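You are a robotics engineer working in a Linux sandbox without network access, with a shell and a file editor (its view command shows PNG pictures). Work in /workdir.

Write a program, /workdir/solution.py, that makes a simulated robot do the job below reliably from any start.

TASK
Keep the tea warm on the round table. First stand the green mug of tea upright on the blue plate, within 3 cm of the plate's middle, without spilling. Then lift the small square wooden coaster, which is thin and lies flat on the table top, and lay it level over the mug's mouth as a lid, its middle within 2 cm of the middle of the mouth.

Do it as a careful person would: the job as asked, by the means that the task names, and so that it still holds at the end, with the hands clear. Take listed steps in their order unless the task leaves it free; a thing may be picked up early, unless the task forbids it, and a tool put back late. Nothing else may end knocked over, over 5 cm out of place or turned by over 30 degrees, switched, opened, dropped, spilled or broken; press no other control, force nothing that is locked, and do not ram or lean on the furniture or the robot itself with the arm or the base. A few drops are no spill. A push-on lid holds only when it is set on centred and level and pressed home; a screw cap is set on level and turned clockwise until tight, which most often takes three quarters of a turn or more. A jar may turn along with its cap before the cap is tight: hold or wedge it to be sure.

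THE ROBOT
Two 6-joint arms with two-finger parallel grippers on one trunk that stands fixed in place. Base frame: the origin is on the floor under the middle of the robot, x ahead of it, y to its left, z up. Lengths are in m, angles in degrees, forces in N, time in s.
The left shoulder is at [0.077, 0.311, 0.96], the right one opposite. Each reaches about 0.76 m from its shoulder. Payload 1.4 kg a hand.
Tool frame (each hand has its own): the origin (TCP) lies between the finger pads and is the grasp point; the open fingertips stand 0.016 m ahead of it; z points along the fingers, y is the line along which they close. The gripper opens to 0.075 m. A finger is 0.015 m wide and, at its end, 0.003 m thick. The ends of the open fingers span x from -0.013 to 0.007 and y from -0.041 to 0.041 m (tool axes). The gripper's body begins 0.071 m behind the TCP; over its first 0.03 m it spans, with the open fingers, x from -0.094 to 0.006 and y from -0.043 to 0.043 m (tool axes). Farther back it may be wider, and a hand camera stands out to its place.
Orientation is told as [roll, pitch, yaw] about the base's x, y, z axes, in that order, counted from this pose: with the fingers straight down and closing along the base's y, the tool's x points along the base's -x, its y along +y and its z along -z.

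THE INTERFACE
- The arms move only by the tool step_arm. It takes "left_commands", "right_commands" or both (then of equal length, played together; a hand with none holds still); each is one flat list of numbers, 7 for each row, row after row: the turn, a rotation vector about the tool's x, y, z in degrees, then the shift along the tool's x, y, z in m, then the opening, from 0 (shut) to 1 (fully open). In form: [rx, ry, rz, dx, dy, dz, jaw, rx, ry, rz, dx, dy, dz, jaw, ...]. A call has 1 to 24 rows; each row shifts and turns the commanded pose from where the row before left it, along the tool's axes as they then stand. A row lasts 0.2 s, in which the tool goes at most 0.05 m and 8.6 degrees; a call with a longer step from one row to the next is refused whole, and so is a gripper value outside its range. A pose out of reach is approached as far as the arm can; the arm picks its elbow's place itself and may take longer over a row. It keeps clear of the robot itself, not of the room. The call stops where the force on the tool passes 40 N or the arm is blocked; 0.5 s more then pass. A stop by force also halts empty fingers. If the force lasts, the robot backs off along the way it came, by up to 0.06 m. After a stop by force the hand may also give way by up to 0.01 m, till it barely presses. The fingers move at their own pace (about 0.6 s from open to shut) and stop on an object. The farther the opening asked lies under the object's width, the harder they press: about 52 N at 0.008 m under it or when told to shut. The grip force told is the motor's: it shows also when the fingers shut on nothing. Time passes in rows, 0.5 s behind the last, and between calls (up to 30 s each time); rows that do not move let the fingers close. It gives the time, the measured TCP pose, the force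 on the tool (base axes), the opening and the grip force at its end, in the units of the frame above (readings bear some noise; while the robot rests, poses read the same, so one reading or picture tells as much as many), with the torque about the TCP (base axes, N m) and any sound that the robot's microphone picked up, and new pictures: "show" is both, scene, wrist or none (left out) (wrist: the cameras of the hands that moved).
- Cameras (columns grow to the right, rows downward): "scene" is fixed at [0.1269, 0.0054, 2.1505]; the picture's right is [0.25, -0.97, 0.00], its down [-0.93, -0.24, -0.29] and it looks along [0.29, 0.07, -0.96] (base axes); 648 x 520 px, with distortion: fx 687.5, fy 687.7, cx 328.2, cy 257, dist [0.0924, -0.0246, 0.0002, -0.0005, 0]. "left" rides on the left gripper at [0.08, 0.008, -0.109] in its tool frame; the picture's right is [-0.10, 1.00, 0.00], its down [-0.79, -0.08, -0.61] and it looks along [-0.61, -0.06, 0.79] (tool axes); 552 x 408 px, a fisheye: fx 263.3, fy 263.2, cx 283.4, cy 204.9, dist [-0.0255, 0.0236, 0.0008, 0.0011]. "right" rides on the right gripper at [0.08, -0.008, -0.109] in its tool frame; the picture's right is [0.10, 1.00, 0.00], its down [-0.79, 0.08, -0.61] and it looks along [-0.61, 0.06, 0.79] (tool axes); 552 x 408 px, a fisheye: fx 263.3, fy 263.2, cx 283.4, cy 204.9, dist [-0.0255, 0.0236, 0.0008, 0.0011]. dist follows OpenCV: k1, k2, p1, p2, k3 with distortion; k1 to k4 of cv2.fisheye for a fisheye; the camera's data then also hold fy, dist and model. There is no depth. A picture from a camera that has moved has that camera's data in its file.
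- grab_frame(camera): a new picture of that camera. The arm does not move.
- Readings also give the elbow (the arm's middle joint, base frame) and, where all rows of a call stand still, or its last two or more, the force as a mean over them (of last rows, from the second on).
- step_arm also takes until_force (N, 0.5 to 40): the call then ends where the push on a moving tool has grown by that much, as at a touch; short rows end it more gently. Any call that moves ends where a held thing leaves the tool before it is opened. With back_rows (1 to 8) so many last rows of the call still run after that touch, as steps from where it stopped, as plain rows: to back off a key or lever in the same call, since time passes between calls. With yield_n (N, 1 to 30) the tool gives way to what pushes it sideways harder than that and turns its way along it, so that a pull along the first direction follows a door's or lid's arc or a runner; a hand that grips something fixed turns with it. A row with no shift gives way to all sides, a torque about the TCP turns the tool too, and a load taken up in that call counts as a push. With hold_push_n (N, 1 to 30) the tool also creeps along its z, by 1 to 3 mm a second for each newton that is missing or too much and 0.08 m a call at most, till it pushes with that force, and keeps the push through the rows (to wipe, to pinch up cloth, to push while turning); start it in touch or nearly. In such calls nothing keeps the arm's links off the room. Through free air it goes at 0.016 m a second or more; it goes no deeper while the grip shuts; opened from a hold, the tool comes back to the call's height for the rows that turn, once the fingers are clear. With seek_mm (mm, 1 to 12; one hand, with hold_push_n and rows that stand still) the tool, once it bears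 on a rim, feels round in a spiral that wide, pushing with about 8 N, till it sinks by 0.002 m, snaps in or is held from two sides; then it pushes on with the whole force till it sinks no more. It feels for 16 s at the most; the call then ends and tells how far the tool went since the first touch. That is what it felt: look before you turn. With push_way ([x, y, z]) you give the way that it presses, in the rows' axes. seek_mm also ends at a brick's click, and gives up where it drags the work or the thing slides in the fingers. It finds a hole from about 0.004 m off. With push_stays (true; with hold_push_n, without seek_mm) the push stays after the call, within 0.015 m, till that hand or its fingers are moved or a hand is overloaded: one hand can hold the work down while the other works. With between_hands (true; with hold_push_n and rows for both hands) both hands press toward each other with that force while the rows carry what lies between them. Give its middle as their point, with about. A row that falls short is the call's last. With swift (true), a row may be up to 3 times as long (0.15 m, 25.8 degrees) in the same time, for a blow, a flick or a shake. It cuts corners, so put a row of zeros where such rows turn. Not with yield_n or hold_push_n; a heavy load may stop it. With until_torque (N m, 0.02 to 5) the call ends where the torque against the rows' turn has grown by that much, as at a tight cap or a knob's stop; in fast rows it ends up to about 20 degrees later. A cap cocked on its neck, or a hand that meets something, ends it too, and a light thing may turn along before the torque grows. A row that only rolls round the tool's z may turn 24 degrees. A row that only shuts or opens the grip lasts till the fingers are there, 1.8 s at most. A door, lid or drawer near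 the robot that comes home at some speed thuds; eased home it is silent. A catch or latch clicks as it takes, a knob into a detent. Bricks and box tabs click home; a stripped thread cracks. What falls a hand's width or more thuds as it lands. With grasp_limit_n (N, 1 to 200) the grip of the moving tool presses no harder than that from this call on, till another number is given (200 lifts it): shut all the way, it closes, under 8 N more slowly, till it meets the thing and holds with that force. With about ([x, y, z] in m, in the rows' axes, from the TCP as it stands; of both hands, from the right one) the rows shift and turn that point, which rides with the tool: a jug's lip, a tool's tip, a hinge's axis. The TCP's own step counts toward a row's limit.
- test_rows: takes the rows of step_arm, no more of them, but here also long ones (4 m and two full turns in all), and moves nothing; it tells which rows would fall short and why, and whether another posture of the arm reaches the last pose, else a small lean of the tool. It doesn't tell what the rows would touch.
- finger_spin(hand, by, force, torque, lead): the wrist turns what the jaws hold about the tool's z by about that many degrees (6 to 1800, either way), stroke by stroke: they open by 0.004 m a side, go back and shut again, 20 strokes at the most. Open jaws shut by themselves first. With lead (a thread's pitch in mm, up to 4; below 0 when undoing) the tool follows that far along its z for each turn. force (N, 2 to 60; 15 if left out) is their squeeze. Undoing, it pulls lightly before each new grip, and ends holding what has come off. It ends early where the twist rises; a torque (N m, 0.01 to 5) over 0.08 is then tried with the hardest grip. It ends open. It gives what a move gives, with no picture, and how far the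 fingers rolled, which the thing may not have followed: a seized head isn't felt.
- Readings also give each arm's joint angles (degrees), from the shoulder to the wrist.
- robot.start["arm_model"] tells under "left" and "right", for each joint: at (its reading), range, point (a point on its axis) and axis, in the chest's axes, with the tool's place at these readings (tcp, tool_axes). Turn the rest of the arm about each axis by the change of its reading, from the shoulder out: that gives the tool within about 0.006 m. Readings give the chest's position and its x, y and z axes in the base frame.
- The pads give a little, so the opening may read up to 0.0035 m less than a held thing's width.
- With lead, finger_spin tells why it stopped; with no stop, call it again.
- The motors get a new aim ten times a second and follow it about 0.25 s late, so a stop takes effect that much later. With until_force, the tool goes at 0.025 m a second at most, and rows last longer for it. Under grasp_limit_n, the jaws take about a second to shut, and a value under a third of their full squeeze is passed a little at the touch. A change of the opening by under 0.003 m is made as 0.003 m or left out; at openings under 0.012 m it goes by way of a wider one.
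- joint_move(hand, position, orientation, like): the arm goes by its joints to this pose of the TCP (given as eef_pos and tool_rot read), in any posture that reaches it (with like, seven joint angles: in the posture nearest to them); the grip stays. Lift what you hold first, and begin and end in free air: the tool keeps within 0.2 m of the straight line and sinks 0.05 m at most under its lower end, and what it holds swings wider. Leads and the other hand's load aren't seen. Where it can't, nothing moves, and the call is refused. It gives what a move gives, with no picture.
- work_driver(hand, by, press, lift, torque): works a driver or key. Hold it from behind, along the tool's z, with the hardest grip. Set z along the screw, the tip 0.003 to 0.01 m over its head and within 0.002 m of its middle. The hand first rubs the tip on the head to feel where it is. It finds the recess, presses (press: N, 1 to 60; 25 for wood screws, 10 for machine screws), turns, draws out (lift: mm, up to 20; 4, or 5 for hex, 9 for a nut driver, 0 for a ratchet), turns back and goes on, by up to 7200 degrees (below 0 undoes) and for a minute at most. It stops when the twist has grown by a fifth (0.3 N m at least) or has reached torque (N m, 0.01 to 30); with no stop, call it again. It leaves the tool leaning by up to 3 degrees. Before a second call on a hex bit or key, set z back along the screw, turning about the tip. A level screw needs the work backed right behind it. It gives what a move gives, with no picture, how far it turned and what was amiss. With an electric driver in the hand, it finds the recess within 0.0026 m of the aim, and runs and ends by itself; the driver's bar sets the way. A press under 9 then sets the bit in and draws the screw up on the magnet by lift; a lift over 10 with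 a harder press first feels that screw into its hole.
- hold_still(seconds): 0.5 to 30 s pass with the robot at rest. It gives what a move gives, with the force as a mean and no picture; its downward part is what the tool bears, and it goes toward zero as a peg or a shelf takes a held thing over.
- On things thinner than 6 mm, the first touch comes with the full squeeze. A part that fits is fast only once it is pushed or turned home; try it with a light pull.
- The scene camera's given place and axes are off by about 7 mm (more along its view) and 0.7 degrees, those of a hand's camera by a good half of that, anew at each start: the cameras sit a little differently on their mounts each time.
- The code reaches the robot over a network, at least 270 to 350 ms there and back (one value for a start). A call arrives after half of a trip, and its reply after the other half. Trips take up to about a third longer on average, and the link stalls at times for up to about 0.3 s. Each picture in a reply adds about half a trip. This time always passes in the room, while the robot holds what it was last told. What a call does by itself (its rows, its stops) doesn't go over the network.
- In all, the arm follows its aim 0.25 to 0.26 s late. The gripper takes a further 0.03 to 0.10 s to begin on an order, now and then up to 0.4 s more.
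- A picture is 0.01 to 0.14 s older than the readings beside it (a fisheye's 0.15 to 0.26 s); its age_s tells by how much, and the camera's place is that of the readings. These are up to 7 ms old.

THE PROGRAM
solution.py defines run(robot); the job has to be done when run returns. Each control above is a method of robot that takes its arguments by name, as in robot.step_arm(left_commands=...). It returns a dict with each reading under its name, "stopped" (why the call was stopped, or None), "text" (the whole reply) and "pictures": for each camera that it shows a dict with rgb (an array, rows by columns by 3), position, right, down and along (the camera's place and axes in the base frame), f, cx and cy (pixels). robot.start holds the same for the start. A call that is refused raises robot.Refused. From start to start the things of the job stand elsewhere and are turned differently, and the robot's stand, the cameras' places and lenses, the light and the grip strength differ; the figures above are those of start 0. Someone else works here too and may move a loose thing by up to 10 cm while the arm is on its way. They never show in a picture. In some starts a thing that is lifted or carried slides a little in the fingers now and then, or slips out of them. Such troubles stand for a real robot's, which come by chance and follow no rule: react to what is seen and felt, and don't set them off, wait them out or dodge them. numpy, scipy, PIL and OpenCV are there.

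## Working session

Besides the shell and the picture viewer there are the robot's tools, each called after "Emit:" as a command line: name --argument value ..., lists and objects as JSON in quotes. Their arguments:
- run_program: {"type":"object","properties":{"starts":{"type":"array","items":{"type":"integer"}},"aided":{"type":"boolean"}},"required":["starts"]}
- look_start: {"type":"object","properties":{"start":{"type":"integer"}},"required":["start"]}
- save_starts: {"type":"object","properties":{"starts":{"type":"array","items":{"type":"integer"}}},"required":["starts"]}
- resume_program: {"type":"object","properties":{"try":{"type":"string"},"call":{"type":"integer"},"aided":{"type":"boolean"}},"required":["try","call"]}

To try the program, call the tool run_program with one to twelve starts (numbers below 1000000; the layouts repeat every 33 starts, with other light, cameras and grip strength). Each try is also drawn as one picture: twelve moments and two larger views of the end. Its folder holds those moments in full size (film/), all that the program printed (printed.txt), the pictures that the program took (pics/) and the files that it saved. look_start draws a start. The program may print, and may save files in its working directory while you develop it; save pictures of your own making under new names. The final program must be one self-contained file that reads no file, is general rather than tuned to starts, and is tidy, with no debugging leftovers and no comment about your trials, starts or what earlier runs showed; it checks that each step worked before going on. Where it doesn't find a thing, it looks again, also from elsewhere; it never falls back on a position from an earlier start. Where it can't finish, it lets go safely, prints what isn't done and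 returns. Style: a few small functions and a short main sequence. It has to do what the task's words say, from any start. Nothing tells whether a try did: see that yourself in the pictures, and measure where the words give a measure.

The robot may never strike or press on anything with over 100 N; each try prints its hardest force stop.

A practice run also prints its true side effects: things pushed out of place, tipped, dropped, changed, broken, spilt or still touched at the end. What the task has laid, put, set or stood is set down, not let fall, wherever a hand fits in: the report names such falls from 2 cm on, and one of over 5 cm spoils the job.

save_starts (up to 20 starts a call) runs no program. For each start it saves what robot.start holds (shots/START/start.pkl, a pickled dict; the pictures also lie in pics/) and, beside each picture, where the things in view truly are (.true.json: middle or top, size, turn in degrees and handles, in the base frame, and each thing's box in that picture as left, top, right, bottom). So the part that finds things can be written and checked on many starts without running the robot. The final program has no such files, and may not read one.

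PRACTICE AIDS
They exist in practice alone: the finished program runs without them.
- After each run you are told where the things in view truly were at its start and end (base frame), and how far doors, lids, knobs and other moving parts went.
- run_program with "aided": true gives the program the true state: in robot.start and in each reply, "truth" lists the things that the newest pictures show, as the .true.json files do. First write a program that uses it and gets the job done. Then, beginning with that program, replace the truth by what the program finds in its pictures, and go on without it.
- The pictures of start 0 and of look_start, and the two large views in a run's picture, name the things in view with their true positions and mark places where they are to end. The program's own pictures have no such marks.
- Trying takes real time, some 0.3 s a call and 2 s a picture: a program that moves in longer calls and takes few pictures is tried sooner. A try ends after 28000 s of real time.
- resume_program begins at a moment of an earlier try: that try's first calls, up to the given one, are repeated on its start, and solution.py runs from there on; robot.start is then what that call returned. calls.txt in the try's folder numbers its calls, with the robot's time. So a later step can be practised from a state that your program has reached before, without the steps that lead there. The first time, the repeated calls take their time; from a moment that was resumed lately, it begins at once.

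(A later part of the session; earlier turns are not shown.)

```bash
cd /workdir && ls && cat build.sh && wc -l src/*.py && md5sum solution.py old/final_b.py && diff -r old/src_038 src
```

```text
__pycache__
build.sh
dev
old
pics
runs
shots
solution.py
src
start0
#!/bin/bash
cd /workdir; cat src/[a-z]_*.py > solution.py; [ "$1" = final ] || cat dev/hooks.py >> solution.py; python3 -m py_compile solution.py && wc -l solution.py
  101 src/a_head.py
  228 src/b_vision.py
  196 src/c_hand.py
  175 src/d_scene.py
  197 src/e_plan.py
  270 src/f_steps.py
 1167 total
fdbfc313492ca0c10ab37aa231043516  solution.py
24180919b933778d8fc74b9b00fc4eb8  old/final_b.py
diff -r old/src_038/c_hand.py src/c_hand.py
8a9
> STRETCH_SPARE = 0.006
78,79c79,80
<     def joints(self, pose):
<         """The joint angles for a pose as it is read, and how much farther the arm could stretch."""
---
>     def joints(self, pose, spare=0.0):
>         """The joint angles for a pose as it is read, keeping some stretch to spare, and how much the pose leaves."""
87c88,89
<         chord, slope = np.hypot(out, up), np.arctan2(up, out)
---
>         slack, slope = upper + fore - np.hypot(out, up), np.arctan2(up, out)
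>         chord = upper + fore - np.maximum(slack, spare)
91c93
<         return vector(azimuth, shoulder, forearm - shoulder, np.pi / 2 + dip - forearm, yaw, roll), upper + fore - chord
---
>         return vector(azimuth, shoulder, forearm - shoulder, np.pi / 2 + dip - forearm, yaw, roll), slack
102c104,105
<         return self.joints(self.as_read(goal))[0]
---
>         """The joint angles for a goal. A straight arm is unsteady, so it stays short of a goal that far off."""
>         return self.joints(self.as_read(goal), STRETCH_SPARE)[0]
138c141
<         """After a halt the commanded pose is not known: set it to the pose that is read."""
---
>         """Set the commanded pose, which a halt or a limit may have shifted, to the pose that is read."""
diff -r old/src_038/d_scene.py src/d_scene.py
88,89c88,89
<         mouth_hidden = 'mug' in self.things and not self.held and not self.find(view, 'mug')
<         self.lidded = mouth_hidden and self.find(view, 'coaster', self['mug'].p + Z * MUG_HEIGHT)
---
>         served = 'mug' in self.things and not self.held and span(self['mug'].p - self['plate'].p) < PLATE_RADIUS / 2
>         self.lidded = served and self.find(view, 'coaster', self['mug'].p + Z * MUG_HEIGHT)
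diff -r old/src_038/e_plan.py src/e_plan.py
91c91
< def plan_carry(scene, start, goal):
---
> def plan_carry(scene, hand, goal):
94c94
<     All are low, so that a fall is short; the mug is tipped back a little to get its front over the rim.
---
>     All are low, so that a fall is short; as far as the arm allows, the mug is tipped back to clear the rim.
95a96
>     start = hand.pose @ hand.grip
102,103c103,105
<     tipped = turn(np.cross(Z, level(bearing(way))), np.interp(apart, marks, (0, 0, TIP_BACK, TIP_BACK, 0)))
<     poses = Pose(places, tipped @ goal.R @ turn(Z, left * twist))
---
>     tips = np.outer((1, 0.7, 0.4), np.interp(apart, marks, (0, 0, TIP_BACK, TIP_BACK, 0)))
>     ways = Pose(places, turn(np.cross(Z, level(bearing(way))), tips) @ goal.R @ turn(Z, left * twist))
>     poses = ways[np.argmax(hand.ease(ways @ hand.grip.inverse()).min(1).clip(max=0.4))]
diff -r old/src_038/f_steps.py src/f_steps.py
140c140
<     for leg in plan_carry(scene, hand.pose @ hand.grip, plan_mug_place(scene, hand)):
---
>     for leg in plan_carry(scene, hand, plan_mug_place(scene, hand)):
219c219
<         if np.linalg.norm(goal.p - hand.goal.p) > 0.001:
---
>         if np.linalg.norm(goal.p - hand.goal.p) > 0.015:
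220a221,222
>             if not hand.held:
>                 hand.aim_anew()
```

```bash
cd /workdir && cat src/a_head.py src/c_hand.py
```

```text
"""Stand the mug of tea on the plate, then lay the coaster on it as a lid.

Both things are wider than the gripper opens. The mug is pinched by its wall, above the tea.
The coaster is slid part way over the table's edge and pinched by its faces.
The arms' readings are only rough, so every approach is steered by fitting the outlines of the
things to the pictures. Units are m, rad and N; a thing's origin is the middle of its underside.
"""
from contextlib import suppress

import cv2
import numpy as np
from scipy.spatial.transform import Rotation

X, Y, Z = np.eye(3)
DEG = np.pi / 180

TABLE_TOP, TABLE_RADIUS, TABLE_SLAB, INLAY_RADIUS = 0.78, 0.589, 0.03, 0.502
TRAY_RADIUS, TRAY_HEIGHT = 0.21, 0.16
PLATE_RADIUS, PLATE_RIM, PLATE_FLOOR = 0.0997, 0.0195, 0.006
MUG_RADIUS, MUG_FOOT, MOUTH_RADIUS, MUG_HEIGHT, TEA_LEVEL, MUG_WEIGHT = 0.04, 0.038, 0.036, 0.092, 0.049, 3.6
HANDLE = np.array([[54, 0, 72], [64, 0, 72], [70, 0, 62], [70, 0, 48], [66, 0, 36], [56, 0, 28]]) / 1000
COASTER_HALF, COASTER_THICK = 0.0475, 0.0055
OPEN_FINGER = np.array([[-47.2, 37.5, -45], [-27.8, 37.5, -15], [-5.2, 37.5, 16], [7, 38.5, 18], [7, 41.9, 2],
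                        [7, 44.3, -12], [7, 49.6, -25], [7, 55.1, -38], [7, 60.1, -50]]) / 1000


class Setback(Exception):
    """A step did not work out; the hands withdraw and the job goes on from a new look."""


# ---------------------------------------------------------------- geometry

class Pose:
    """A position p and a rotation matrix R, or a whole array of them."""

    def __init__(self, p, R=np.eye(3)):
        shape = np.broadcast_shapes(np.shape(p)[:-1], np.shape(R)[:-2])
        self.p, self.R = np.broadcast_to(p, (*shape, 3)), np.broadcast_to(R, (*shape, 3, 3))

    def __getitem__(self, index):
        return Pose(self.p[index], self.R[index])

    def __add__(self, shift):
        return Pose(self.p + shift, self.R)

    def __matmul__(self, inner):
        return Pose(self.place(inner.p), self.R @ inner.R)

    def place(self, points):
        return self.p + np.einsum('...ij,...j->...i', self.R, points)

    def each(self):
        """With a further axis, to be paired with each of a list of points or poses."""
        return Pose(self.p[..., None, :], self.R[..., None, :, :])

    def inverse(self):
        return Pose(-np.einsum('...ji,...j->...i', self.R, self.p), np.swapaxes(self.R, -1, -2))


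def vector(*parts):
    return np.stack(np.broadcast_arrays(*parts), -1)


def turn(axis, angle=1.0):
    rotvec = np.multiply.outer(angle, axis)
    return Rotation.from_rotvec(rotvec.reshape(-1, 3)).as_matrix().reshape(*rotvec.shape, 3)


def rotvec(R):
    return Rotation.from_matrix(np.array(R)).as_rotvec()


def attitude(heading, dip, roll=0.0):
    """Tool axes for fingers that point this way; with no roll the camera hangs under them."""
    return turn(Z, heading) @ turn(Y, dip + np.pi / 2) @ turn(Z, roll)


def level(angle):
    return vector(np.cos(angle), np.sin(angle), 0)


def bearing(offset):
    return np.arctan2(offset[..., 1], offset[..., 0])


def span(offset):
    return np.hypot(offset[..., 0], offset[..., 1])


def circle(radius, count):
    return radius * level(np.arange(count) * 2 * np.pi / count)


def ramp(value, zero, one):
    return np.clip((value - zero) / (one - zero), 0, 1)


def peak(scores):
    return np.unravel_index(np.argmax(scores), np.shape(scores))


# ---------------------------------------------------------------- the arms

LINKS = (((0, 0, 0), Z), ((0.02, 0, 0), Y), ((0, 0, 0.264), Y),
         ((0.245, 0, 0.06), Y), ((0, 0, 0.074), -X), ((0, 0, 0), Z))
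WRIST_TO_TCP = np.array([0.044, 0, 0.1663])
LOW, HIGH = np.array([[-140, -88, -88, 2, -88, -118], [140, 118, 85, 178, 88, 118]]) * DEG
STIFFNESS, FRICTION = np.array([80, 80, 62, 11, 10, 10]), np.array([0.15, 0.85, 0.42, 0.32, 0.25, 0.2]) * DEG
DROOP, WRIST_SPARE = np.array([[0, 0.3, 0, 0.2, 0, 0], [0, 0, 0, 5, 0, 0]]) * DEG
STRETCH_SPARE = 0.006
FULL_OPENING, GRIP_OPENING = 0.075, 0.04
FINGER_END, FINGER_WIDTH = np.array([0.007, 0, 0.017]), 0.017


def finger(sign, opening):
    """Corners of a finger in tool axes: four at its tip, then four at its root."""
    return np.array([[x, sign * (opening / 2 + y), z]
                     for z, back, thick in ((0.017, -0.01, 0.003), (-0.062, -0.078, 0.028))
                     for x in (0.007, back) for y in (0, thick)])


def hull(opening):
    """Balls that stand for the hand: middles in tool axes, radii, and the gap that each should keep."""
    fingers = np.array([finger(sign, opening) for sign in (1, -1)])
    tips, roots = fingers[:, 1:4:2].reshape(-1, 3), fingers[:, 5::2].reshape(-1, 3)
    rows = [[*corner, 0, 0.007 + 0.013 * part] for part in (0, 0.25, 0.6, 1) for corner in tips + (roots - tips) * part]
    rows += [[x, y, -0.086, 0.015, 0.02] for x in (-0.08, -0.008) for y in (-0.03, 0.03)]
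    rows += [[-0.044, 0, z, 0.04, 0.02] for z in (-0.12, -0.17)] + [[0.08, 0, -0.115, 0.025, 0.02]]
    rows = np.array(rows)
    return rows[:, :3], rows[:, 3], rows[:, 4]


class Hand:
    """One arm. Its goals are true poses; error is how these differ from what the motors read."""

    def __init__(self, robot, side):
        self.robot, self.side, self.reply = robot, side, robot.start
        self.outward = 1 if side == 'left' else -1
        self.base = np.array(robot.start['chest position']) + [0.06, 0.3 * self.outward, 0]
        self.mount = self.reading.inverse() @ View(robot.start['pictures'][side]).pose
        self.error = Pose(np.zeros(3))
        self.aim, self.trim = self.joints(self.reading)[0], np.zeros(6)
        self.goal, self.opening, self.load = self.reading, FULL_OPENING, 0.0
        self.held = self.grip = self.taken_at = self.taken_gap = self.way_out = None

    @property
    def reading(self):
        turned = Rotation.from_euler('xyz', self.reply[self.side + '_tool_rot'], degrees=True).as_matrix()
        return Pose(np.array(self.reply[self.side + '_eef_pos']), turned @ np.diag([-1, 1, -1]))

    @property
    def pose(self):
        return self.true(self.reading)

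    @property
    def gap(self):
        return self.reply[self.side + '_opening']

    @property
    def firm(self):
        """The gap between the fingers changes as the mug's curved wall swings in them or slides out."""
        return self.held != 'mug' or abs(self.gap - self.taken_gap) < 0.0015

    @property
    def weight(self):
        return MUG_WEIGHT if self.held == 'mug' else 0.0

    def true(self, reading):
        return Pose(reading.p + self.error.p, self.error.R @ reading.R)

    def as_read(self, pose):
        return Pose(pose.p - self.error.p, self.error.R.T @ pose.R)

    def forward(self, q):
        pose = Pose(self.base)
        for (offset, axis), angle in zip(LINKS, np.moveaxis(q, -1, 0)):
            pose = pose @ Pose(offset, turn(axis, angle))
        return pose @ Pose(WRIST_TO_TCP)

    def joints(self, pose, spare=0.0):
        """The joint angles for a pose as it is read, keeping some stretch to spare, and how much the pose leaves."""
        wrist = pose.place(-WRIST_TO_TCP) - self.base
        azimuth = bearing(wrist)
        axes = turn(Z, -azimuth) @ pose.R
        dip, yaw = np.arctan2(-axes[..., 2, 2], axes[..., 0, 2]), np.arcsin(np.clip(axes[..., 1, 2], -1, 1))
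        roll = np.arctan2(axes[..., 1, 0], axes[..., 1, 1])
        out, up = span(wrist) - 0.02 - 0.074 * np.cos(dip), wrist[..., 2] + 0.074 * np.sin(dip)
        upper, fore, kink = 0.264, np.hypot(0.245, 0.06), np.arctan2(0.06, 0.245)
        slack, slope = upper + fore - np.hypot(out, up), np.arctan2(up, out)
        chord = upper + fore - np.maximum(slack, spare)
        first, second = (np.arccos(np.clip((a * a + chord ** 2 - b * b) / (2 * a * chord), -1, 1))
                         for a, b in ((upper, fore), (fore, upper)))
        shoulder, forearm = np.pi / 2 - slope - first, second - slope + kink
        return vector(azimuth, shoulder, forearm - shoulder, np.pi / 2 + dip - forearm, yaw, roll), slack

    def ease(self, poses):
        """How far these poses are from the arm's limits: 1 is ample, 0 is at a limit."""
        slack, poses = self.joints(self.as_read(poses))[1], poses + -self.error.p * [1, 1, 0]
        q, wrist = self.joints(poses)[0], poses.place(-WRIST_TO_TCP)
        off_trunk = np.maximum(wrist[..., 0] - 0.24, abs(wrist[..., 1]) - 0.32)
        off_limits = np.minimum(q - WRIST_SPARE - LOW, HIGH - q).min(-1)
        return np.min([slack / 0.015, off_trunk / 0.025, off_limits / (10 * DEG)], axis=0)

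    def wanted(self, goal):
        """The joint angles for a goal. A straight arm is unsteady, so it stays short of a goal that far off."""
        return self.joints(self.as_read(goal), STRETCH_SPARE)[0]

    def bracing(self, q):
        """What the soft joints have to be aimed beyond q to bear the load, or to press if it is below 0."""
        point = self.grip.p if self.held else FINGER_END
        heights = self.forward(q + 1e-4 * np.vstack([np.zeros(6), np.eye(6)])).place(point)[:, 2]
        return self.load * (heights[1:] - heights[0]) / 1e-4 / STIFFNESS

    def play(self, aims=(), pace=0.03, rest=0, show='none'):
        """Go through these joint angles, at most pace far in a row, then stand still for some rows."""
        rows = []
        for aim in np.clip(np.reshape(aims, (-1, 6)), LOW + 2 * DEG, HIGH - 2 * DEG):
            count = 1
            while True:
                path = self.forward(np.linspace(self.aim, aim, count + 1))
                steps = path[:-1].inverse() @ path[1:]
                turns = rotvec(steps.R) / DEG
                excess = np.linalg.norm([steps.p, turns / 200], axis=-1).max() / pace
                if excess <= 1:
                    break
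                count = int(count * excess) + 1
            rows += np.hstack([turns, steps.p]).tolist()
            self.aim = aim
        rows = [row + [self.opening / FULL_OPENING] for row in rows + [[0.0] * 6] * rest]
        for first in range(0, len(rows), 24):
            self.reply = self.robot.step_arm(**{self.side + '_commands': sum(rows[first:first + 24], [])}, show=show)
            halt = self.reply['stopped'] or 'out of reach' in self.reply['text'] and 'a pose is out of reach'
            if halt:
                self.aim_anew()
            if self.held and self.gap < 0.001:
                lost, self.held, self.load = self.held, None, 0.0
                raise Setback(f'the {lost} has left the fingers')
            if halt:
                raise Setback(halt)

    def aim_anew(self):
        """Set the commanded pose, which a halt or a limit may have shifted, to the pose that is read."""
        self.aim, self.goal, self.trim = self.joints(self.reading)[0], self.pose, np.zeros(6)
        place, turned, like = (self.reply[self.side + key] for key in ('_eef_pos', '_tool_rot', '_joint angles'))
        with suppress(self.robot.Refused):
            self.reply = self.robot.joint_move(hand=self.side, position=place, orientation=turned, like=like)

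    def drive(self, goals, pace, learn=True):
        """Go through poses, aiming the soft joints beyond them by what friction and load will take.

        In free air the hand can learn what the joints still fall short by, and make up for it in the next move.
        """
        wanted = self.wanted(goals)
        sense = np.clip(np.diff(wanted, axis=0, prepend=self.joints(self.reading)[0][None]) / (0.3 * DEG), -1, 1)
        self.goal = goals[-1]
        self.play(wanted + sense * FRICTION - DROOP + self.trim + [self.bracing(q) for q in wanted], pace)
        if learn:
            self.trim = np.clip(self.trim + 0.4 * (wanted[-1] - self.joints(self.reading)[0]), -3 * DEG, 3 * DEG)

    def move(self, goal, pace=0.03, learn=True):
        """Go straight to a pose."""
        step = self.goal.inverse() @ goal
        parts = np.linspace(0, 1, int(np.linalg.norm(step.p) / 0.03) + 2)[1:]
        self.drive(self.goal @ Pose(np.outer(parts, step.p), turn(rotvec(step.R), parts)), pace, learn)

    def bear(self, load):
        """Take up or give off a load where the hand is."""
        self.load = load
        self.move(self.goal, 0.01, learn=False)

    def relax(self):
        """Take the strain out of the joints, so that the hand doesn't spring away when it comes free."""
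        self.load, self.trim, self.goal = 0.0, np.zeros(6), self.pose
        self.play([self.joints(self.reading)[0]], 0.01)

    def open(self, opening):
        self.opening = opening
        self.play(rest=4)

    def picture(self):
        self.play(rest=2, show='wrist')
        return View(self.reply['pictures'][self.side])

    def view(self):
        """A picture placed where the hand is thought to be, the gripper left out."""
        view = self.picture()
        view.pose = self.pose @ self.mount
        housing = np.array([[x, y, z] for x in (-0.094, 0.008) for y in (-0.046, 0.046) for z in (-0.13, -0.062)])
        for corners in (housing, finger(1, self.gap), finger(-1, self.gap)):
            view.clear *= 1 - view.cover(self.pose.place(corners))
        return view

    def seen_at(self, camera):
        true, reading = camera @ self.mount.inverse(), self.reading
        self.error = Pose(true.p - reading.p, true.R @ reading.R.T)
```

```bash
cd /workdir && cat src/f_steps.py
```

```text
# ---------------------------------------------------------------- the steps

LOOKOUTS = ((0.33, 0.43, 1.03, 20, 58), (0.38, 0.37, 1.08, 35, 55), (0.30, 0.47, 0.99, 35, 55))
PRESS = 5.0


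def station(hand, x, y, z, heading, dip):
    """A pose on the hand's own side, the fingers turned inward and down by so many degrees."""
    return Pose(vector(x, y * hand.outward, z), attitude(-heading * hand.outward * DEG, dip * DEG))


def aback(pose, up=Z):
    """The way to withdraw from a pose: half upward, half back along the fingers."""
    return up - pose.R[:, 2]


def travel(scene, hand, goal):
    """Swing to a pose, as high over the things as they call for."""
    middles, radii, _ = hull(hand.opening)
    if hand.held:
        corners = hand.grip.place(body(hand.held)[0])
        middles, radii = np.vstack([middles, corners]), np.r_[radii, np.zeros(len(corners))]
    swing = hand.true(hand.forward(np.linspace(hand.wanted(hand.pose), hand.wanted(goal), 5)))
    for height in np.arange(TABLE_TOP, TABLE_TOP + 0.26, 0.02):
        stops = swing + np.outer(np.maximum(height - swing.p[:, 2], 0), Z)
        q = np.clip(hand.wanted(stops), LOW, HIGH)
        path = hand.true(hand.forward(np.linspace(q[:-1], q[1:], 10)))
        if (scene.room(path.each().place(middles)) - radii).min() > 0.04:
            break
    hand.trim, hand.load = np.zeros(6), hand.weight
    hand.drive(Pose(np.array([*stops.p, goal.p]), np.array([*stops.R, goal.R])), 0.04, learn=False)


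def calibrate(scene, hand):
    """Find how the camera sits on the hand, from the open fingers seen against the table."""
    travel(scene, hand, station(hand, 0.46, 0.22, 1.0, 15, 76))
    view = hand.picture()
    view.pose = hand.mount
    doubts = {'fingers': doubt(), 'camera': doubt(0.004, 0.004, 0.25, 0.25)}
    poses, support = fit(view, {'fingers': Pose(np.zeros(3))}, doubts, NEAR)
    if shows(support['fingers']):
        hand.mount = poses['camera']


def approach(scene, hand, goal, anchor, tolerance, pace=0.02):
    """Bring the hand, or what it holds, toward a pose and tell the miss; with an anchor, look after each move."""
    for moves_left in range(5, -1, -1):
        rest = goal.inverse() @ (hand.pose @ hand.grip if hand.held else hand.pose)
        miss = max(np.linalg.norm(rest.p), 0.1 * np.linalg.norm(rotvec(rest.R)))
        if miss < tolerance or not moves_left or not hand.firm:
            return miss
        hand.move(goal @ hand.grip.inverse() if hand.held else goal, pace)
        if anchor:
            scene.look(hand, anchor)


def steer(scene, hand, goal, anchor, tolerance, pace=0.02):
    """Approach a pose that has to be reached."""
    miss = approach(scene, hand, goal, anchor, tolerance, pace)
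    if miss > 2 * tolerance:
        raise Setback(f'the {hand.side} hand stays {miss * 1000:.0f} mm off its goal')


def pinch(hand, name, grip, thickest):
    """Shut the fingers, make sure that the thing is between them, and take its weight."""
    hand.open(0)
    if not 0.001 < hand.gap < thickest:
        raise Setback(f'the fingers have missed the {name}')
    hand.relax()
    hand.held, hand.grip, hand.taken_at, hand.taken_gap = name, grip, hand.reading, hand.gap
    hand.bear(hand.weight)


def lower(hand, drop):
    """Go down gently until the held thing rests."""
    hand.move(hand.pose + -Z * (drop + (0 if hand.load else 0.004)), 0.006, learn=False)
    if hand.load:
        hand.bear(0.0)
    hand.way_out = 0.035 * aback(hand.pose) if hand.held == 'mug' else -0.06 * hand.pose.R[:, 2]


def let_go(hand):
    """Open the fingers, unless they are shut on nothing, and leave by the way out."""
    hand.held = None
    hand.relax()
    if hand.gap > 0.001:
        hand.open(GRIP_OPENING)
    way_out, hand.way_out = hand.way_out, None
    hand.move(hand.goal + way_out, 0.015, learn=False)


def set_down(scene, hand, height, anchor):
    """Lower the held thing till it is seen to rest at this height or sinks no more, and let go."""
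    def air():
        thing = scene[hand.held]
        return thing.p[2] - height - (MUG_FOOT * span(thing.R[:, 2]) if hand.held == 'mug' else 0)

    for _ in range(3):
        drop = air()
        lower(hand, drop)
        scene.look(hand, anchor)
        if not 0.005 < air() < drop - 0.002:
            break
    let_go(hand)


def put_back(scene):
    """Return the held thing to where it was taken."""
    hand = scene.carrier
    place = hand.true(hand.taken_at)
    travel(scene, hand, place + 0.035 * aback(place))
    hand.move(place + Z * 0.012, 0.01)
    lower(hand, hand.pose.p[2] - place.p[2])
    let_go(hand)


def take_mug(scene):
    """Go over the mug, plan again with what the hand sees from there, and pinch the mug's wall."""
    hand, grasp = plan_mug(scene, scene.hands)
    hand.opening = GRIP_OPENING
    travel(scene, hand, grasp + 0.06 * aback(grasp))
    if span(scene['mug'].p - scene['plate'].p) < BESIDE_PLATE:
        scene.find_lean(hand)
    scene.look(hand, 'mug')
    hand, grasp = plan_mug(scene, [hand])
    way_up = aback(grasp, scene['mug'].R[:, 2])
    travel(scene, hand, grasp + 0.045 * way_up)
    scene.look(hand, 'mug')
    hand.way_out = 0.035 * way_up
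    steer(scene, hand, grasp + 0.028 * way_up, 'mug', 0.007)
    steer(scene, hand, grasp, 'mug', 0.004)
    pinch(hand, 'mug', grasp.inverse() @ scene['mug'], 0.02)
    return hand


def move_mug(scene):
    """Carry the mug, with halts to check on it. If it slides or strays, set it down to be taken anew."""
    hand = scene.carrier or take_mug(scene)
    hand.load = hand.weight
    for leg in plan_carry(scene, hand, plan_mug_place(scene, hand)):
        if hand.firm:
            hand.drive(leg @ hand.grip.inverse(), 0.023)
        scene.look(hand, 'plate')
        if approach(scene, hand, leg[-1], 'plate', 0.006) > 0.015 or not hand.firm:
            break
    on_plate = span(scene['mug'].p - scene['plate'].p) < PLATE_RADIUS
    set_down(scene, hand, TABLE_TOP + PLATE_FLOOR * on_plate, 'plate')


def draw(scene, hand, goal):
    """Draw the pressed coaster to the goal in ever shorter strokes; the fingertip must stay over the table."""
    for _ in range(12):
        tip, rest = hand.pose.place(FINGER_END), goal - scene['coaster'].p
        if span(rest) < 0.012 and abs(scene.inset(scene['coaster'].p) - scene.inset(goal)) < 0.003:
            return
        stroke = rest * min(0.8, 0.06 / span(rest))
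        if abs(scene['coaster'].inverse().place(tip)).max() > COASTER_HALF or scene.inset(tip + stroke) < 0.01:
            raise Setback("the coaster doesn't follow the finger")
        hand.move(hand.goal + stroke, 0.012, learn=False)
        scene.things['coaster'] += (hand.pose.place(FINGER_END) - tip) * [1, 1, 0]
        scene.look(hand, 'table', loose='coaster')


def slide_coaster(scene):
    """Press on the coaster with a fingertip and draw it toward the table's edge, and part way over it."""
    edge = plan_edge(scene)
    hand, touch, goal = plan_press(scene, scene.hands, edge)
    hand.opening = 0
    travel(scene, hand, touch + 0.055 * aback(touch))
    scene.look(hand, 'coaster')
    hand, touch, goal = plan_press(scene, [hand], edge)
    hand.way_out = 0.035 * aback(touch)
    steer(scene, hand, touch + 0.014 * aback(touch), 'coaster', 0.006)
    hand.move(touch, 0.01, learn=False)
    hand.bear(-PRESS)
    draw(scene, hand, goal)
    let_go(hand)


def take_coaster(scene):
    """Pinch the corner that overhangs, lift the coaster and bring it in over the table."""
    hand, grasp, grip = plan_pinch(scene)
    back = -0.04 * grasp.R[:, 2]
    hand.opening = GRIP_OPENING
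    travel(scene, hand, grasp + back + Z * 0.1)
    scene.look(hand, 'coaster')
    hand.way_out = back
    steer(scene, hand, grasp + back + Z * 0.05, 'coaster', 0.006)
    steer(scene, hand, grasp + back + Z * 0.002, None, 0.005)
    steer(scene, hand, grasp + Z * 0.002, None, 0.003, 0.01)
    pinch(hand, 'coaster', grip, 0.012)
    hand.move(hand.goal + Z * 0.035, 0.01)
    hand.move(hand.goal + (Z * 0.015 - back * [1, 1, 0]), 0.015)
    scene.look(hand, 'table')
    return hand


def lay_lid(scene):
    """Bring the coaster over the mug, centre it by what is seen from there, and lay it on the rim."""
    hand = scene.carrier or take_coaster(scene)
    poses, comfort = lid_poses(scene, hand, hand.grip)
    rest = poses[peak(comfort)]
    travel(scene, hand, rest + Z * 0.05)
    scene.look(hand, 'mug')
    goal = rest @ hand.grip + (scene['mug'].p - rest.place(lid_grip(hand.grip).p)) * [1, 1, 0]
    steer(scene, hand, goal + Z * 0.03, 'mug', 0.008)
    steer(scene, hand, goal + Z * CLEARANCE, 'mug', 0.004)
    set_down(scene, hand, goal.p[2], 'mug')


def withdraw(scene, setbacks=0):
    """Take empty hands out of the view. If that doesn't help, they go elsewhere and a full one goes back."""
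    for hand in scene.hands:
        goal = station(hand, *LOOKOUTS[setbacks // 2 % len(LOOKOUTS)])
        if hand.held:
            goal = hand.true(hand.taken_at + 0.035 * aback(hand.taken_at)) if setbacks > 1 else hand.goal
        elif hand.way_out is not None:
            let_go(hand)
        if np.linalg.norm(goal.p - hand.goal.p) > 0.015:
            travel(scene, hand, goal)
            if not hand.held:
                hand.aim_anew()


def next_step(scene):
    """What is to be done next, or None when the job is done."""
    if not scene.plated:
        if scene.lidded:
            raise Setback('the mug has its lid on but stands off the middle of the plate')
        return put_back if scene.held == 'coaster' else move_mug
    if scene.lidded and span(scene['coaster'].p - scene['mug'].p) < 0.017:
        return None
    if scene.held or plan_pinch(scene):
        return lay_lid
    if scene.lidded:
        raise Setback("the lid lies off the middle and can't be taken again")
    return slide_coaster


def give_up(scene):
    """Put down what is held, take the hands clear and tell what is missing."""
    if scene.held:
        with suppress(Setback, scene.robot.Refused):
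            put_back(scene)
    with suppress(Setback, scene.robot.Refused):
        withdraw(scene)
    print('Not done:', 'the lid on the mug.' if scene.plated else 'the mug on the plate, and the lid on the mug.')


def run(robot):
    scene, setbacks = Scene(robot), 0
    for hand in scene.hands:
        with suppress(Setback, robot.Refused):
            calibrate(scene, hand)
    for _ in range(24):
        if setbacks > 6:
            break
        try:
            withdraw(scene, setbacks)
            scene.survey()
            step = put_back if scene.held and setbacks > 2 else next_step(scene)
            if step is None:
                print('Done: the mug stands on the plate with the coaster on it as a lid.')
                return
            step(scene)
            setbacks = 0
        except (Setback, robot.Refused) as trouble:
            setbacks += 1
            print('Setback:', trouble)
    give_up(scene)
```

```bash
cd /workdir && cat src/d_scene.py src/e_plan.py
```

```text
# ---------------------------------------------------------------- the things on the table

NEAR, FAR = (14, 9, 6, 4, 3, 3), (40, 28, 18, 12, 8, 5, 3, 3)


def shows(support, share=0.4):
    agreeing, in_view = support
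    return agreeing > max(8, share * in_view)


def belies(support):
    agreeing, in_view = support
    return in_view > 12 and agreeing < 0.3 * in_view


def refit(view, name, guess, spread):
    """The best fit of one thing near a guess, and its support."""
    fits = [fit(view, {name: guess}, {name: spread}, reaches) for reaches in (NEAR, FAR)]
    poses, support = max(fits, key=lambda result: result[1][name])
    return poses[name], support[name]


class Scene:
    """Where the things stand. The fixed camera sets the frame; the hands are placed in it by their cameras."""

    def __init__(self, robot):
        self.robot, self.hands = robot, [Hand(robot, side) for side in ('left', 'right')]
        self.things, self.camera, self.lidded = {}, None, False

    def __getitem__(self, name):
        return self.things[name]

    @property
    def carrier(self):
        return next((hand for hand in self.hands if hand.held), None)

    @property
    def held(self):
        return self.carrier and self.carrier.held

    @property
    def plated(self):
        """Whether the mug stands in the plate's middle; until the lid is on, with some leeway to spare."""
        leeway = 0.027 if self.lidded else 0.015
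        return 'mug' in self.things and self.held != 'mug' and span(self['mug'].p - self['plate'].p) < leeway

    def inset(self, points):
        """How far inside the table's edge."""
        return TABLE_RADIUS - span(points - self['table'].p)

    def view(self):
        view = View(self.robot.grab_frame(camera='scene')['pictures']['scene'])
        view.pose = self.camera or view.pose
        return view

    def find_table(self, view):
        guess = search(view, 'table', TABLE_TOP, lambda places: places[..., 0] > TABLE_RADIUS + 0.15)
        poses, support = fit(view, {'table': guess}, {'camera': doubt(up=0.01), 'table': doubt(0.02)}, (12, 8, 5, 3))
        if not shows(support['table']):
            raise Setback("the table isn't found")
        self.things['table'] = poses['table']
        self.camera = view.pose = poses['camera']

    def find(self, view, name, near=None):
        """Look for a thing all over the table, or about a place and at its height; True if it is found."""
        def allowed(places):
            if near is not None:
                return span(places - near) < 0.04
            return (self.inset(places) > 0) & (self.inset(places) < TABLE_RADIUS - TRAY_RADIUS)

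        guess = search(view, name, TABLE_TOP if near is None else near[2], allowed)
        if name == 'mug' and span(guess.p - self['plate'].p) < PLATE_RADIUS:
            guess += Z * PLATE_FLOOR
        poses, support = fit(view, {name: guess}, {name: doubt(0.01, twist=5 * (name == 'coaster'))}, (6, 4, 3, 3))
        found = shows(support[name], 0.55 if name == 'coaster' else 0.4)
        if found:
            self.things[name] = with_handle(view, poses[name]) if name == 'mug' else poses[name]
        return found

    def survey(self):
        """Find all that is not in a hand: with the fixed camera, or else with the hands' cameras.

        An arm that holds something may hide the rest, which is then checked as the hand goes on.
        """
        view = self.view()
        if 'table' not in self.things:
            self.find_table(view)
        served = 'mug' in self.things and not self.held and span(self['mug'].p - self['plate'].p) < PLATE_RADIUS / 2
        self.lidded = served and self.find(view, 'coaster', self['mug'].p + Z * MUG_HEIGHT)
        for name in ('plate',) if self.lidded else ('plate', 'mug', 'coaster'):
            if name == self.held or self.find(view, name):
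                continue
            others = (self.look(hand, 'table') for hand in self.hands if not hand.held)
            if not any(self.find(other, name) for other in others) and not self.held:
                raise Setback(f"the {name} isn't found")
        if self.lidded:
            self.look(min(self.hands, key=lambda hand: span(hand.pose.p - self['mug'].p)), 'plate', loose='mug')

    def look(self, hand, anchor, loose=None):
        """Find where the hand truly is, counted from the anchor thing; the loose thing is placed anew."""
        view = hand.view()
        if hand.held:
            self.things[hand.held] = hand.pose @ hand.grip
        doubts = {name: doubt(0.003, twist=2 * (name == 'coaster')) for name in self.things if name != hand.held}
        doubts[anchor][:2] = 0
        if loose:
            doubts[loose] = doubt(0.015, twist=8 * (loose == 'coaster'))
        target, screen, clear = loose or anchor, hand.held or self.lidded and 'coaster', view.clear
        if screen and screen != target:
            view.clear = clear * (1 - view.cover(self[screen].place(np.vstack(body(screen)))))
        fits = [fit(view, self.things, {**doubts, 'camera': doubt(0.005, 0.005, 1, 1) * wide}, reaches, hand.pose.p)
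                for wide, reaches in ((1, NEAR), (3, FAR))]
        poses, support = max(fits, key=lambda result: sum(np.sqrt(agreeing) for agreeing, _ in result[1].values()))
        around = sum(agreeing for name, (agreeing, _) in support.items() if name != target or name == 'table')
        as_expected = shows(support[target], 0.7) and span(poses['camera'].p - view.pose.p) < 0.01
        if around < 15 and not as_expected or target != 'table' and belies(support[target]):
            raise Setback(f"the {hand.side} hand doesn't see the {target} where it was")
        hand.seen_at(poses['camera'])
        view.pose, view.clear = poses['camera'], clear
        if loose:
            self.things[loose] = poses[loose]
        if hand.held:
            self.things[hand.held] = self.held_mug(hand, view) if hand.held == 'mug' else self.held_coaster(hand)
            hand.grip = hand.pose.inverse() @ self[hand.held]
        return view

    def find_lean(self, hand):
        """A mug that has slipped may lean on the plate's rim: try some slants under its mouth."""
        view, mug = self.look(hand, 'table'), self['mug']
        mouth = mug.place(Z * MUG_HEIGHT)
        slants = turn(np.cross(Z, level(bearing(mouth - self['plate'].p))), np.array([-12, 0, 12, 24]) * DEG)
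        guesses = Pose(mouth + Z * 0.004, slants @ mug.R) @ Pose(-Z * MUG_HEIGHT)
        fits = [refit(view, 'mug', guess, doubt(0.005, 0.005, 5)) for guess in guesses]
        mug, support = max(fits, key=lambda result: result[1])
        if shows(support) and span(mug.R[:, 2]) > 4 * DEG:
            self.things['mug'] = mug

    def held_mug(self, hand, view):
        """Where the mug hangs now. If it fits far better so, it has swung about the finger pads."""
        hung = hand.pose @ Pose(np.zeros(3), turn(Y, np.array([0, -15, 15]) * DEG)) @ hand.grip
        fits = [refit(view, 'mug', guess, doubt(0.005, 0.005, 4)) for guess in hung]
        mug, support = fits[np.argmax([agreeing for _, (agreeing, _) in fits] * np.array([1.25, 1, 1]))]
        return mug if shows(support) else hung[0]

    def held_coaster(self, hand):
        """Where the coaster is now, by the fixed camera: the hand's own has it edge-on."""
        view, self.things['coaster'] = self.view(), hand.pose @ hand.grip
        coaster, support = refit(view, 'coaster', self['coaster'], doubt(0.01, twist=8))
        if shows(support):
            return coaster
        self.find(view, 'coaster', self['coaster'].p)
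        return self['coaster']

    def room(self, points, ignore=()):
        """How far these points are from the nearest obstacle, each taken as an upright cylinder."""
        ignore = {*ignore, self.held, 'handle' if self.held == 'mug' else None}
        posts = {'table': ('table', Z * 0, TABLE_RADIUS),
                 'tray': ('table', Z * TRAY_HEIGHT, TRAY_RADIUS),
                 'plate': ('plate', Z * PLATE_RIM, PLATE_RADIUS),
                 'mug': ('mug', Z * MUG_HEIGHT, MUG_RADIUS),
                 'handle': ('mug', vector(0.06, 0, 0.077), 0.016),
                 'coaster': ('coaster', Z * COASTER_THICK, COASTER_HALF * np.sqrt(2))}
        tops = [(self[name].place(top), radius)
                for post, (name, top, radius) in posts.items() if name in self.things and post not in ignore]
        gaps = [np.maximum(span(points - top) - radius, points[..., 2] - top[2]) for top, radius in tops]
        return np.min([0.55 - abs(points[..., 1]), *gaps], axis=0)

    def comfort(self, hand, poses, opening=GRIP_OPENING, ignore=()):
        """How well these tool poses suit the arm's joints and the room about the hand: 1 is ample, 0 is none."""
        middles, radii, gaps = hull(opening)
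        room = self.room(poses.each().place(middles), ('coaster', *ignore))
        ease = hand.ease(poses)
        return np.minimum(ease, ((room - radii) / gaps).min(-1) + 0.05 * ease)


# ---------------------------------------------------------------- planning

HEADINGS = np.arange(-180, 180, 5) * DEG
WALL_DIPS, PRESS_DIPS = np.arange(24, 59, 2) * DEG, np.arange(42, 71, 2) * DEG
PINCH_DIPS, LID_DIPS = np.arange(0, 17, 4) * DEG, np.arange(0, 7, 2) * DEG
FIRMNESS = (WALL_DIPS[:, None, None] - 15 * DEG) / (25 * DEG)
PAD, PAD_FROM_MIDDLE = np.array([-0.0015, 0, 0.009]), 0.053
CLEARANCE, CROSSING, TIP_BACK, BESIDE_PLATE = 0.012, PLATE_RIM + 0.009, 11 * DEG, PLATE_RADIUS + 2 * MUG_RADIUS


def wall_grips():
    """The mug in tool axes, for each dip, when its left or right wall is pinched well above the tea."""
    dip = WALL_DIPS[:, None]
    slant = FINGER_WIDTH * np.sin(dip)
    depth = np.minimum(0.033, (0.042 - slant) * np.tan(dip))
    end = vector((depth / np.tan(dip) - slant) / 2, [0.035, -0.035], MUG_HEIGHT - depth)
    return (Pose(end, attitude(0, dip)) @ Pose(-FINGER_END)).inverse()


def corner_grip(heading, roll):
    """The coaster in tool axes when level fingers pinch its corner; heading 0 runs along its diagonal."""
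    pad = vector(1, 1, 0) * PAD_FROM_MIDDLE / np.sqrt(2) + Z * COASTER_THICK / 2
    return (Pose(pad, attitude(225 * DEG + heading, 0, roll)) @ Pose(-PAD)).inverse()


def over(place, grip, slant=np.eye(3)):
    """Tool poses, one for each heading, that have the gripped thing at this place: upright, or at this slant."""
    return Pose(place, slant @ turn(Z, HEADINGS)) @ grip.inverse().each()


def wrist_yaw(hand, poses):
    return abs(hand.joints(poses)[0][..., 4])


def mug_comfort(scene, hand, poses, ignore=('mug', 'handle')):
    return np.minimum(scene.comfort(hand, poses, ignore=ignore), hand.ease(poses + Z * 0.025))


def plate_middle(scene):
    return scene['plate'].p + Z * PLATE_FLOOR


def delivery(scene, hand):
    """How well the hand could stand the mug on the plate with each grip; steeper fingers hold it more firmly."""
    comfort = mug_comfort(scene, hand, over(plate_middle(scene), wall_grips()))
    return np.minimum(comfort.max(-1, keepdims=True), FIRMNESS)


def demand(scene):
    """How well one grip has to suit both the mug and the plate. Else the mug is brought nearer first."""
    near = span(scene['mug'].p - scene['plate'].p) < BESIDE_PLATE + 0.04
    return min(0.3 if near else 0.8, max(delivery(scene, hand).max() for hand in scene.hands) - 0.2)


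def plan_mug(scene, hands):
    """The hand and its pose to take the mug."""
    mug = scene['mug']
    poses = over(mug.p, wall_grips(), mug.R)
    dry = (poses.place(FINGER_END) - mug.place(Z * TEA_LEVEL))[..., 2] / 0.005
    take = np.minimum([mug_comfort(scene, hand, poses, ['mug']) for hand in hands], np.minimum(dry, FIRMNESS))
    both = np.minimum(take, [delivery(scene, hand) for hand in hands])
    scores = both if both.max() > demand(scene) else take
    turned = np.array([wrist_yaw(hand, poses) for hand in hands])
    side, *choice = peak(np.minimum(scores, 1.5) + 0.3 * WALL_DIPS[:, None, None] - 0.5 * turned)
    if scores[(side, *choice)] < 0:
        raise Setback('the mug or the plate is out of reach')
    return hands[side], poses[tuple(choice)]


def plan_handover(scene, hand):
    """A free place near the plate from which the mug can be brought on."""
    ring = scene['plate'].p + np.vstack([circle(BESIDE_PLATE + more, 24) for more in (0, 0.03)])
    free = ((scene.inset(ring) > 0.065) & (span(ring - scene['table'].p) > TRAY_RADIUS + 0.09)
            & (span(ring - scene['coaster'].p) > 0.14))
    if not free.any():
        raise Setback('there is no free place for the mug')
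    both = hand, max(scene.hands, key=lambda other: delivery(scene, other).max())
    comfort = np.min([mug_comfort(scene, h, over(ring[free, None], hand.grip)).max(-1) for h in both], axis=0)
    return ring[free][np.argmax(np.minimum(comfort, 1.5) - 2 * span(ring[free] - scene['mug'].p))]


def plan_mug_place(scene, hand):
    """Where the held mug goes: on the plate, unless another grip or hand would reach that far better."""
    poses = over(plate_middle(scene), hand.grip)
    if mug_comfort(scene, hand, poses).max() < demand(scene) - 0.5:
        poses = over(plan_handover(scene, hand), hand.grip)
    comfort = np.minimum(mug_comfort(scene, hand, poses), 1.5)
    return poses[np.argmax(comfort - 0.6 * wrist_yaw(hand, poses))] @ hand.grip


def plan_carry(scene, hand, goal):
    """The legs of the mug's way: up, on to the plate's side, and over its rim.

    All are low, so that a fall is short; as far as the arm allows, the mug is tipped back to clear the rim.
    """
    start = hand.pose @ hand.grip
    way, twist = start.p - goal.p, bearing(goal.R.T @ start.R[:, 0])
    length = max(span(way), 0.015)
    left = np.r_[1, np.arange(0, length - 0.005, 0.02)[::-1] / length]
    places = goal.p + np.outer(left, way)
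    apart, marks = span(places - scene['plate'].p), (0, 0.06, 0.12, BESIDE_PLATE - 0.02, BESIDE_PLATE - 0.005)
    places[:, 2] = TABLE_TOP + np.interp(apart, marks, (PLATE_FLOOR + CLEARANCE, *[CROSSING] * 3, CLEARANCE))
    tips = np.outer((1, 0.7, 0.4), np.interp(apart, marks, (0, 0, TIP_BACK, TIP_BACK, 0)))
    ways = Pose(places, turn(np.cross(Z, level(bearing(way))), tips) @ goal.R @ turn(Z, left * twist))
    poses = ways[np.argmax(hand.ease(ways @ hand.grip.inverse()).min(1).clip(max=0.4))]
    rise = np.argmax(apart < marks[-1])
    return [poses[leg] for leg in np.split(np.arange(len(left)), [1, rise] if rise > 2 else [1])]


def lid_grip(grip):
    """The point of the held coaster that goes over the mug's axis: a little aside, to let the lower finger in."""
    tip = grip.inverse().place(finger(1, 0)[[0, 2]])
    nearest = tip[span(tip).argmin()]
    aside = np.clip(MUG_RADIUS + 0.009 - span(nearest), 0, 0.009)
    return grip @ Pose(-aside * level(bearing(nearest)))


def dipped(poses, point, dips):
    """Level tool poses with the fingers tipped down about this point of the tool, once for each dip."""
    pivots = poses.place(point)
    return Pose(pivots, turn(np.cross(Z, poses.R[..., 2]), dips)) @ (poses + -pivots)


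def lid_poses(scene, hand, grip):
    """Tool poses that have the held coaster on the mug's rim, and how well they suit."""
    poses = dipped(over(scene['mug'].p + Z * MUG_HEIGHT, lid_grip(grip)), PAD + Z * 0.09, LID_DIPS)
    comfort = np.minimum(scene.comfort(hand, poses), hand.ease(poses + (Z * 0.04 - poses.R[..., 2] * 0.03)))
    return poses, np.minimum(comfort, 1.2) + 0.02 * comfort - 5 * LID_DIPS[:, None]


def pinch_poses(scene, hand, grip, coasters):
    """Tool poses that pinch the corners of these coaster poses, and how well they suit."""
    corners = coasters.each() @ Pose(np.zeros(3), turn(Z, np.arange(4) * 90 * DEG))
    poses = dipped(corners @ grip.inverse(), PAD, PINCH_DIPS)
    back = poses + -0.045 * poses.R[..., 2]
    comfort = np.min([scene.comfort(hand, poses), hand.ease(back), hand.ease(back + Z * 0.08)], axis=0)
    return poses, np.minimum(comfort, 1.5) - abs(PINCH_DIPS - 8 * DEG)[:, None, None]


def pinch_ways(scene):
    """All ways to hold the coaster by a corner, with how well each could lay it on the mug."""
    grips = [corner_grip(heading * DEG, roll * DEG) for heading in np.arange(-75, 76, 7.5) for roll in (90, -90)]
    ways = [(hand, grip, lid_poses(scene, hand, grip)[1].max()) for hand in scene.hands for grip in grips]
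    return [way for way in ways if way[2] > 0]


def plan_pinch(scene):
    """The hand, its pose and its grip to pinch the coaster as it lies, or None if it has to be slid first."""
    best = 0.5, None
    for hand, grip, lay in pinch_ways(scene):
        poses, comfort = pinch_poses(scene, hand, grip, scene['coaster'][None])
        score = min(comfort.max(), lay + 0.3) + 0.1 * (comfort.max() + lay)
        if score > best[0]:
            dip, _, corner = peak(comfort)
            best = score, (hand, poses[dip, 0, corner], poses[0, 0, corner].inverse() @ scene['coaster'])
    return best[1]


def plan_edge(scene):
    """The place on the table's edge to slide the coaster to."""
    coaster, plate = scene['coaster'], scene['plate'].p
    outward = level(np.arange(130, 231, 2) * DEG)
    corner = abs(outward @ coaster.R).sum(-1) / np.sqrt(2)
    inset = np.clip(PAD_FROM_MIDDLE * corner - 0.023, 0.015, 0.026)
    places = scene['table'].p + outward * (TABLE_RADIUS - inset)[:, None]
    pinches = [np.minimum(pinch_poses(scene, hand, grip, Pose(places, coaster.R))[1].max((0, 2)), lay + 0.3)
               for hand, grip, lay in pinch_ways(scene)]
    passing = span(np.linspace(coaster.p, places, 12)[2:] - plate).min(0) - min(0.135, span(coaster.p - plate) - 0.01)
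    clear = np.minimum(passing / 0.02, (span(places - plate) - 0.16) / 0.015)
    scores = np.minimum(np.max([0 * clear, *pinches], axis=0), clear.clip(max=1.3))
    best = np.argmax(scores - 2 * span(places - coaster.p))
    if scores[best] < 0.3:
        raise Setback("no place on the table's edge suits the coaster")
    return places[best]


def plan_press(scene, hands, edge):
    """The hand and its first pose to slide the coaster with a fingertip, and the place to slide it to.

    Only a steep finger takes the coaster along, so one that lies far off is first drawn nearer by a corner.
    """
    coaster = scene['coaster'].p
    way, inward = level(bearing(edge - coaster)), level(bearing(scene['table'].p - edge))
    corner = max(0.75 * body('coaster')[0] @ scene['coaster'].R.T, key=way.dot)
    goals, offsets = np.array([edge, coaster + 0.06 * way]), np.array([0.008 * inward, corner])
    ends = np.array([coaster + offsets, goals + offsets]) + Z * COASTER_THICK
    poses = Pose(ends[:, :, None, None], attitude(HEADINGS, PRESS_DIPS[:, None])) @ Pose(-FINGER_END)
    comfort = np.array([scene.comfort(hand, poses + Z * 0.01, 0).min(0) for hand in hands])
    scores = np.minimum(comfort, ramp(PRESS_DIPS[:, None], 35 * DEG, 60 * DEG))
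    scores[:, 1] -= 0.2 if span(edge - coaster) > 0.12 else np.inf
    turned = np.array([wrist_yaw(hand, poses).max(0) for hand in hands])
    side, stage, *choice = peak(scores - 0.3 * turned - 0.1 * PRESS_DIPS[:, None])
    if comfort[(side, stage, *choice)] < 0.1:
        raise Setback('the coaster is out of reach')
    return hands[side], poses[(0, stage, *choice)], goals[stage]
```

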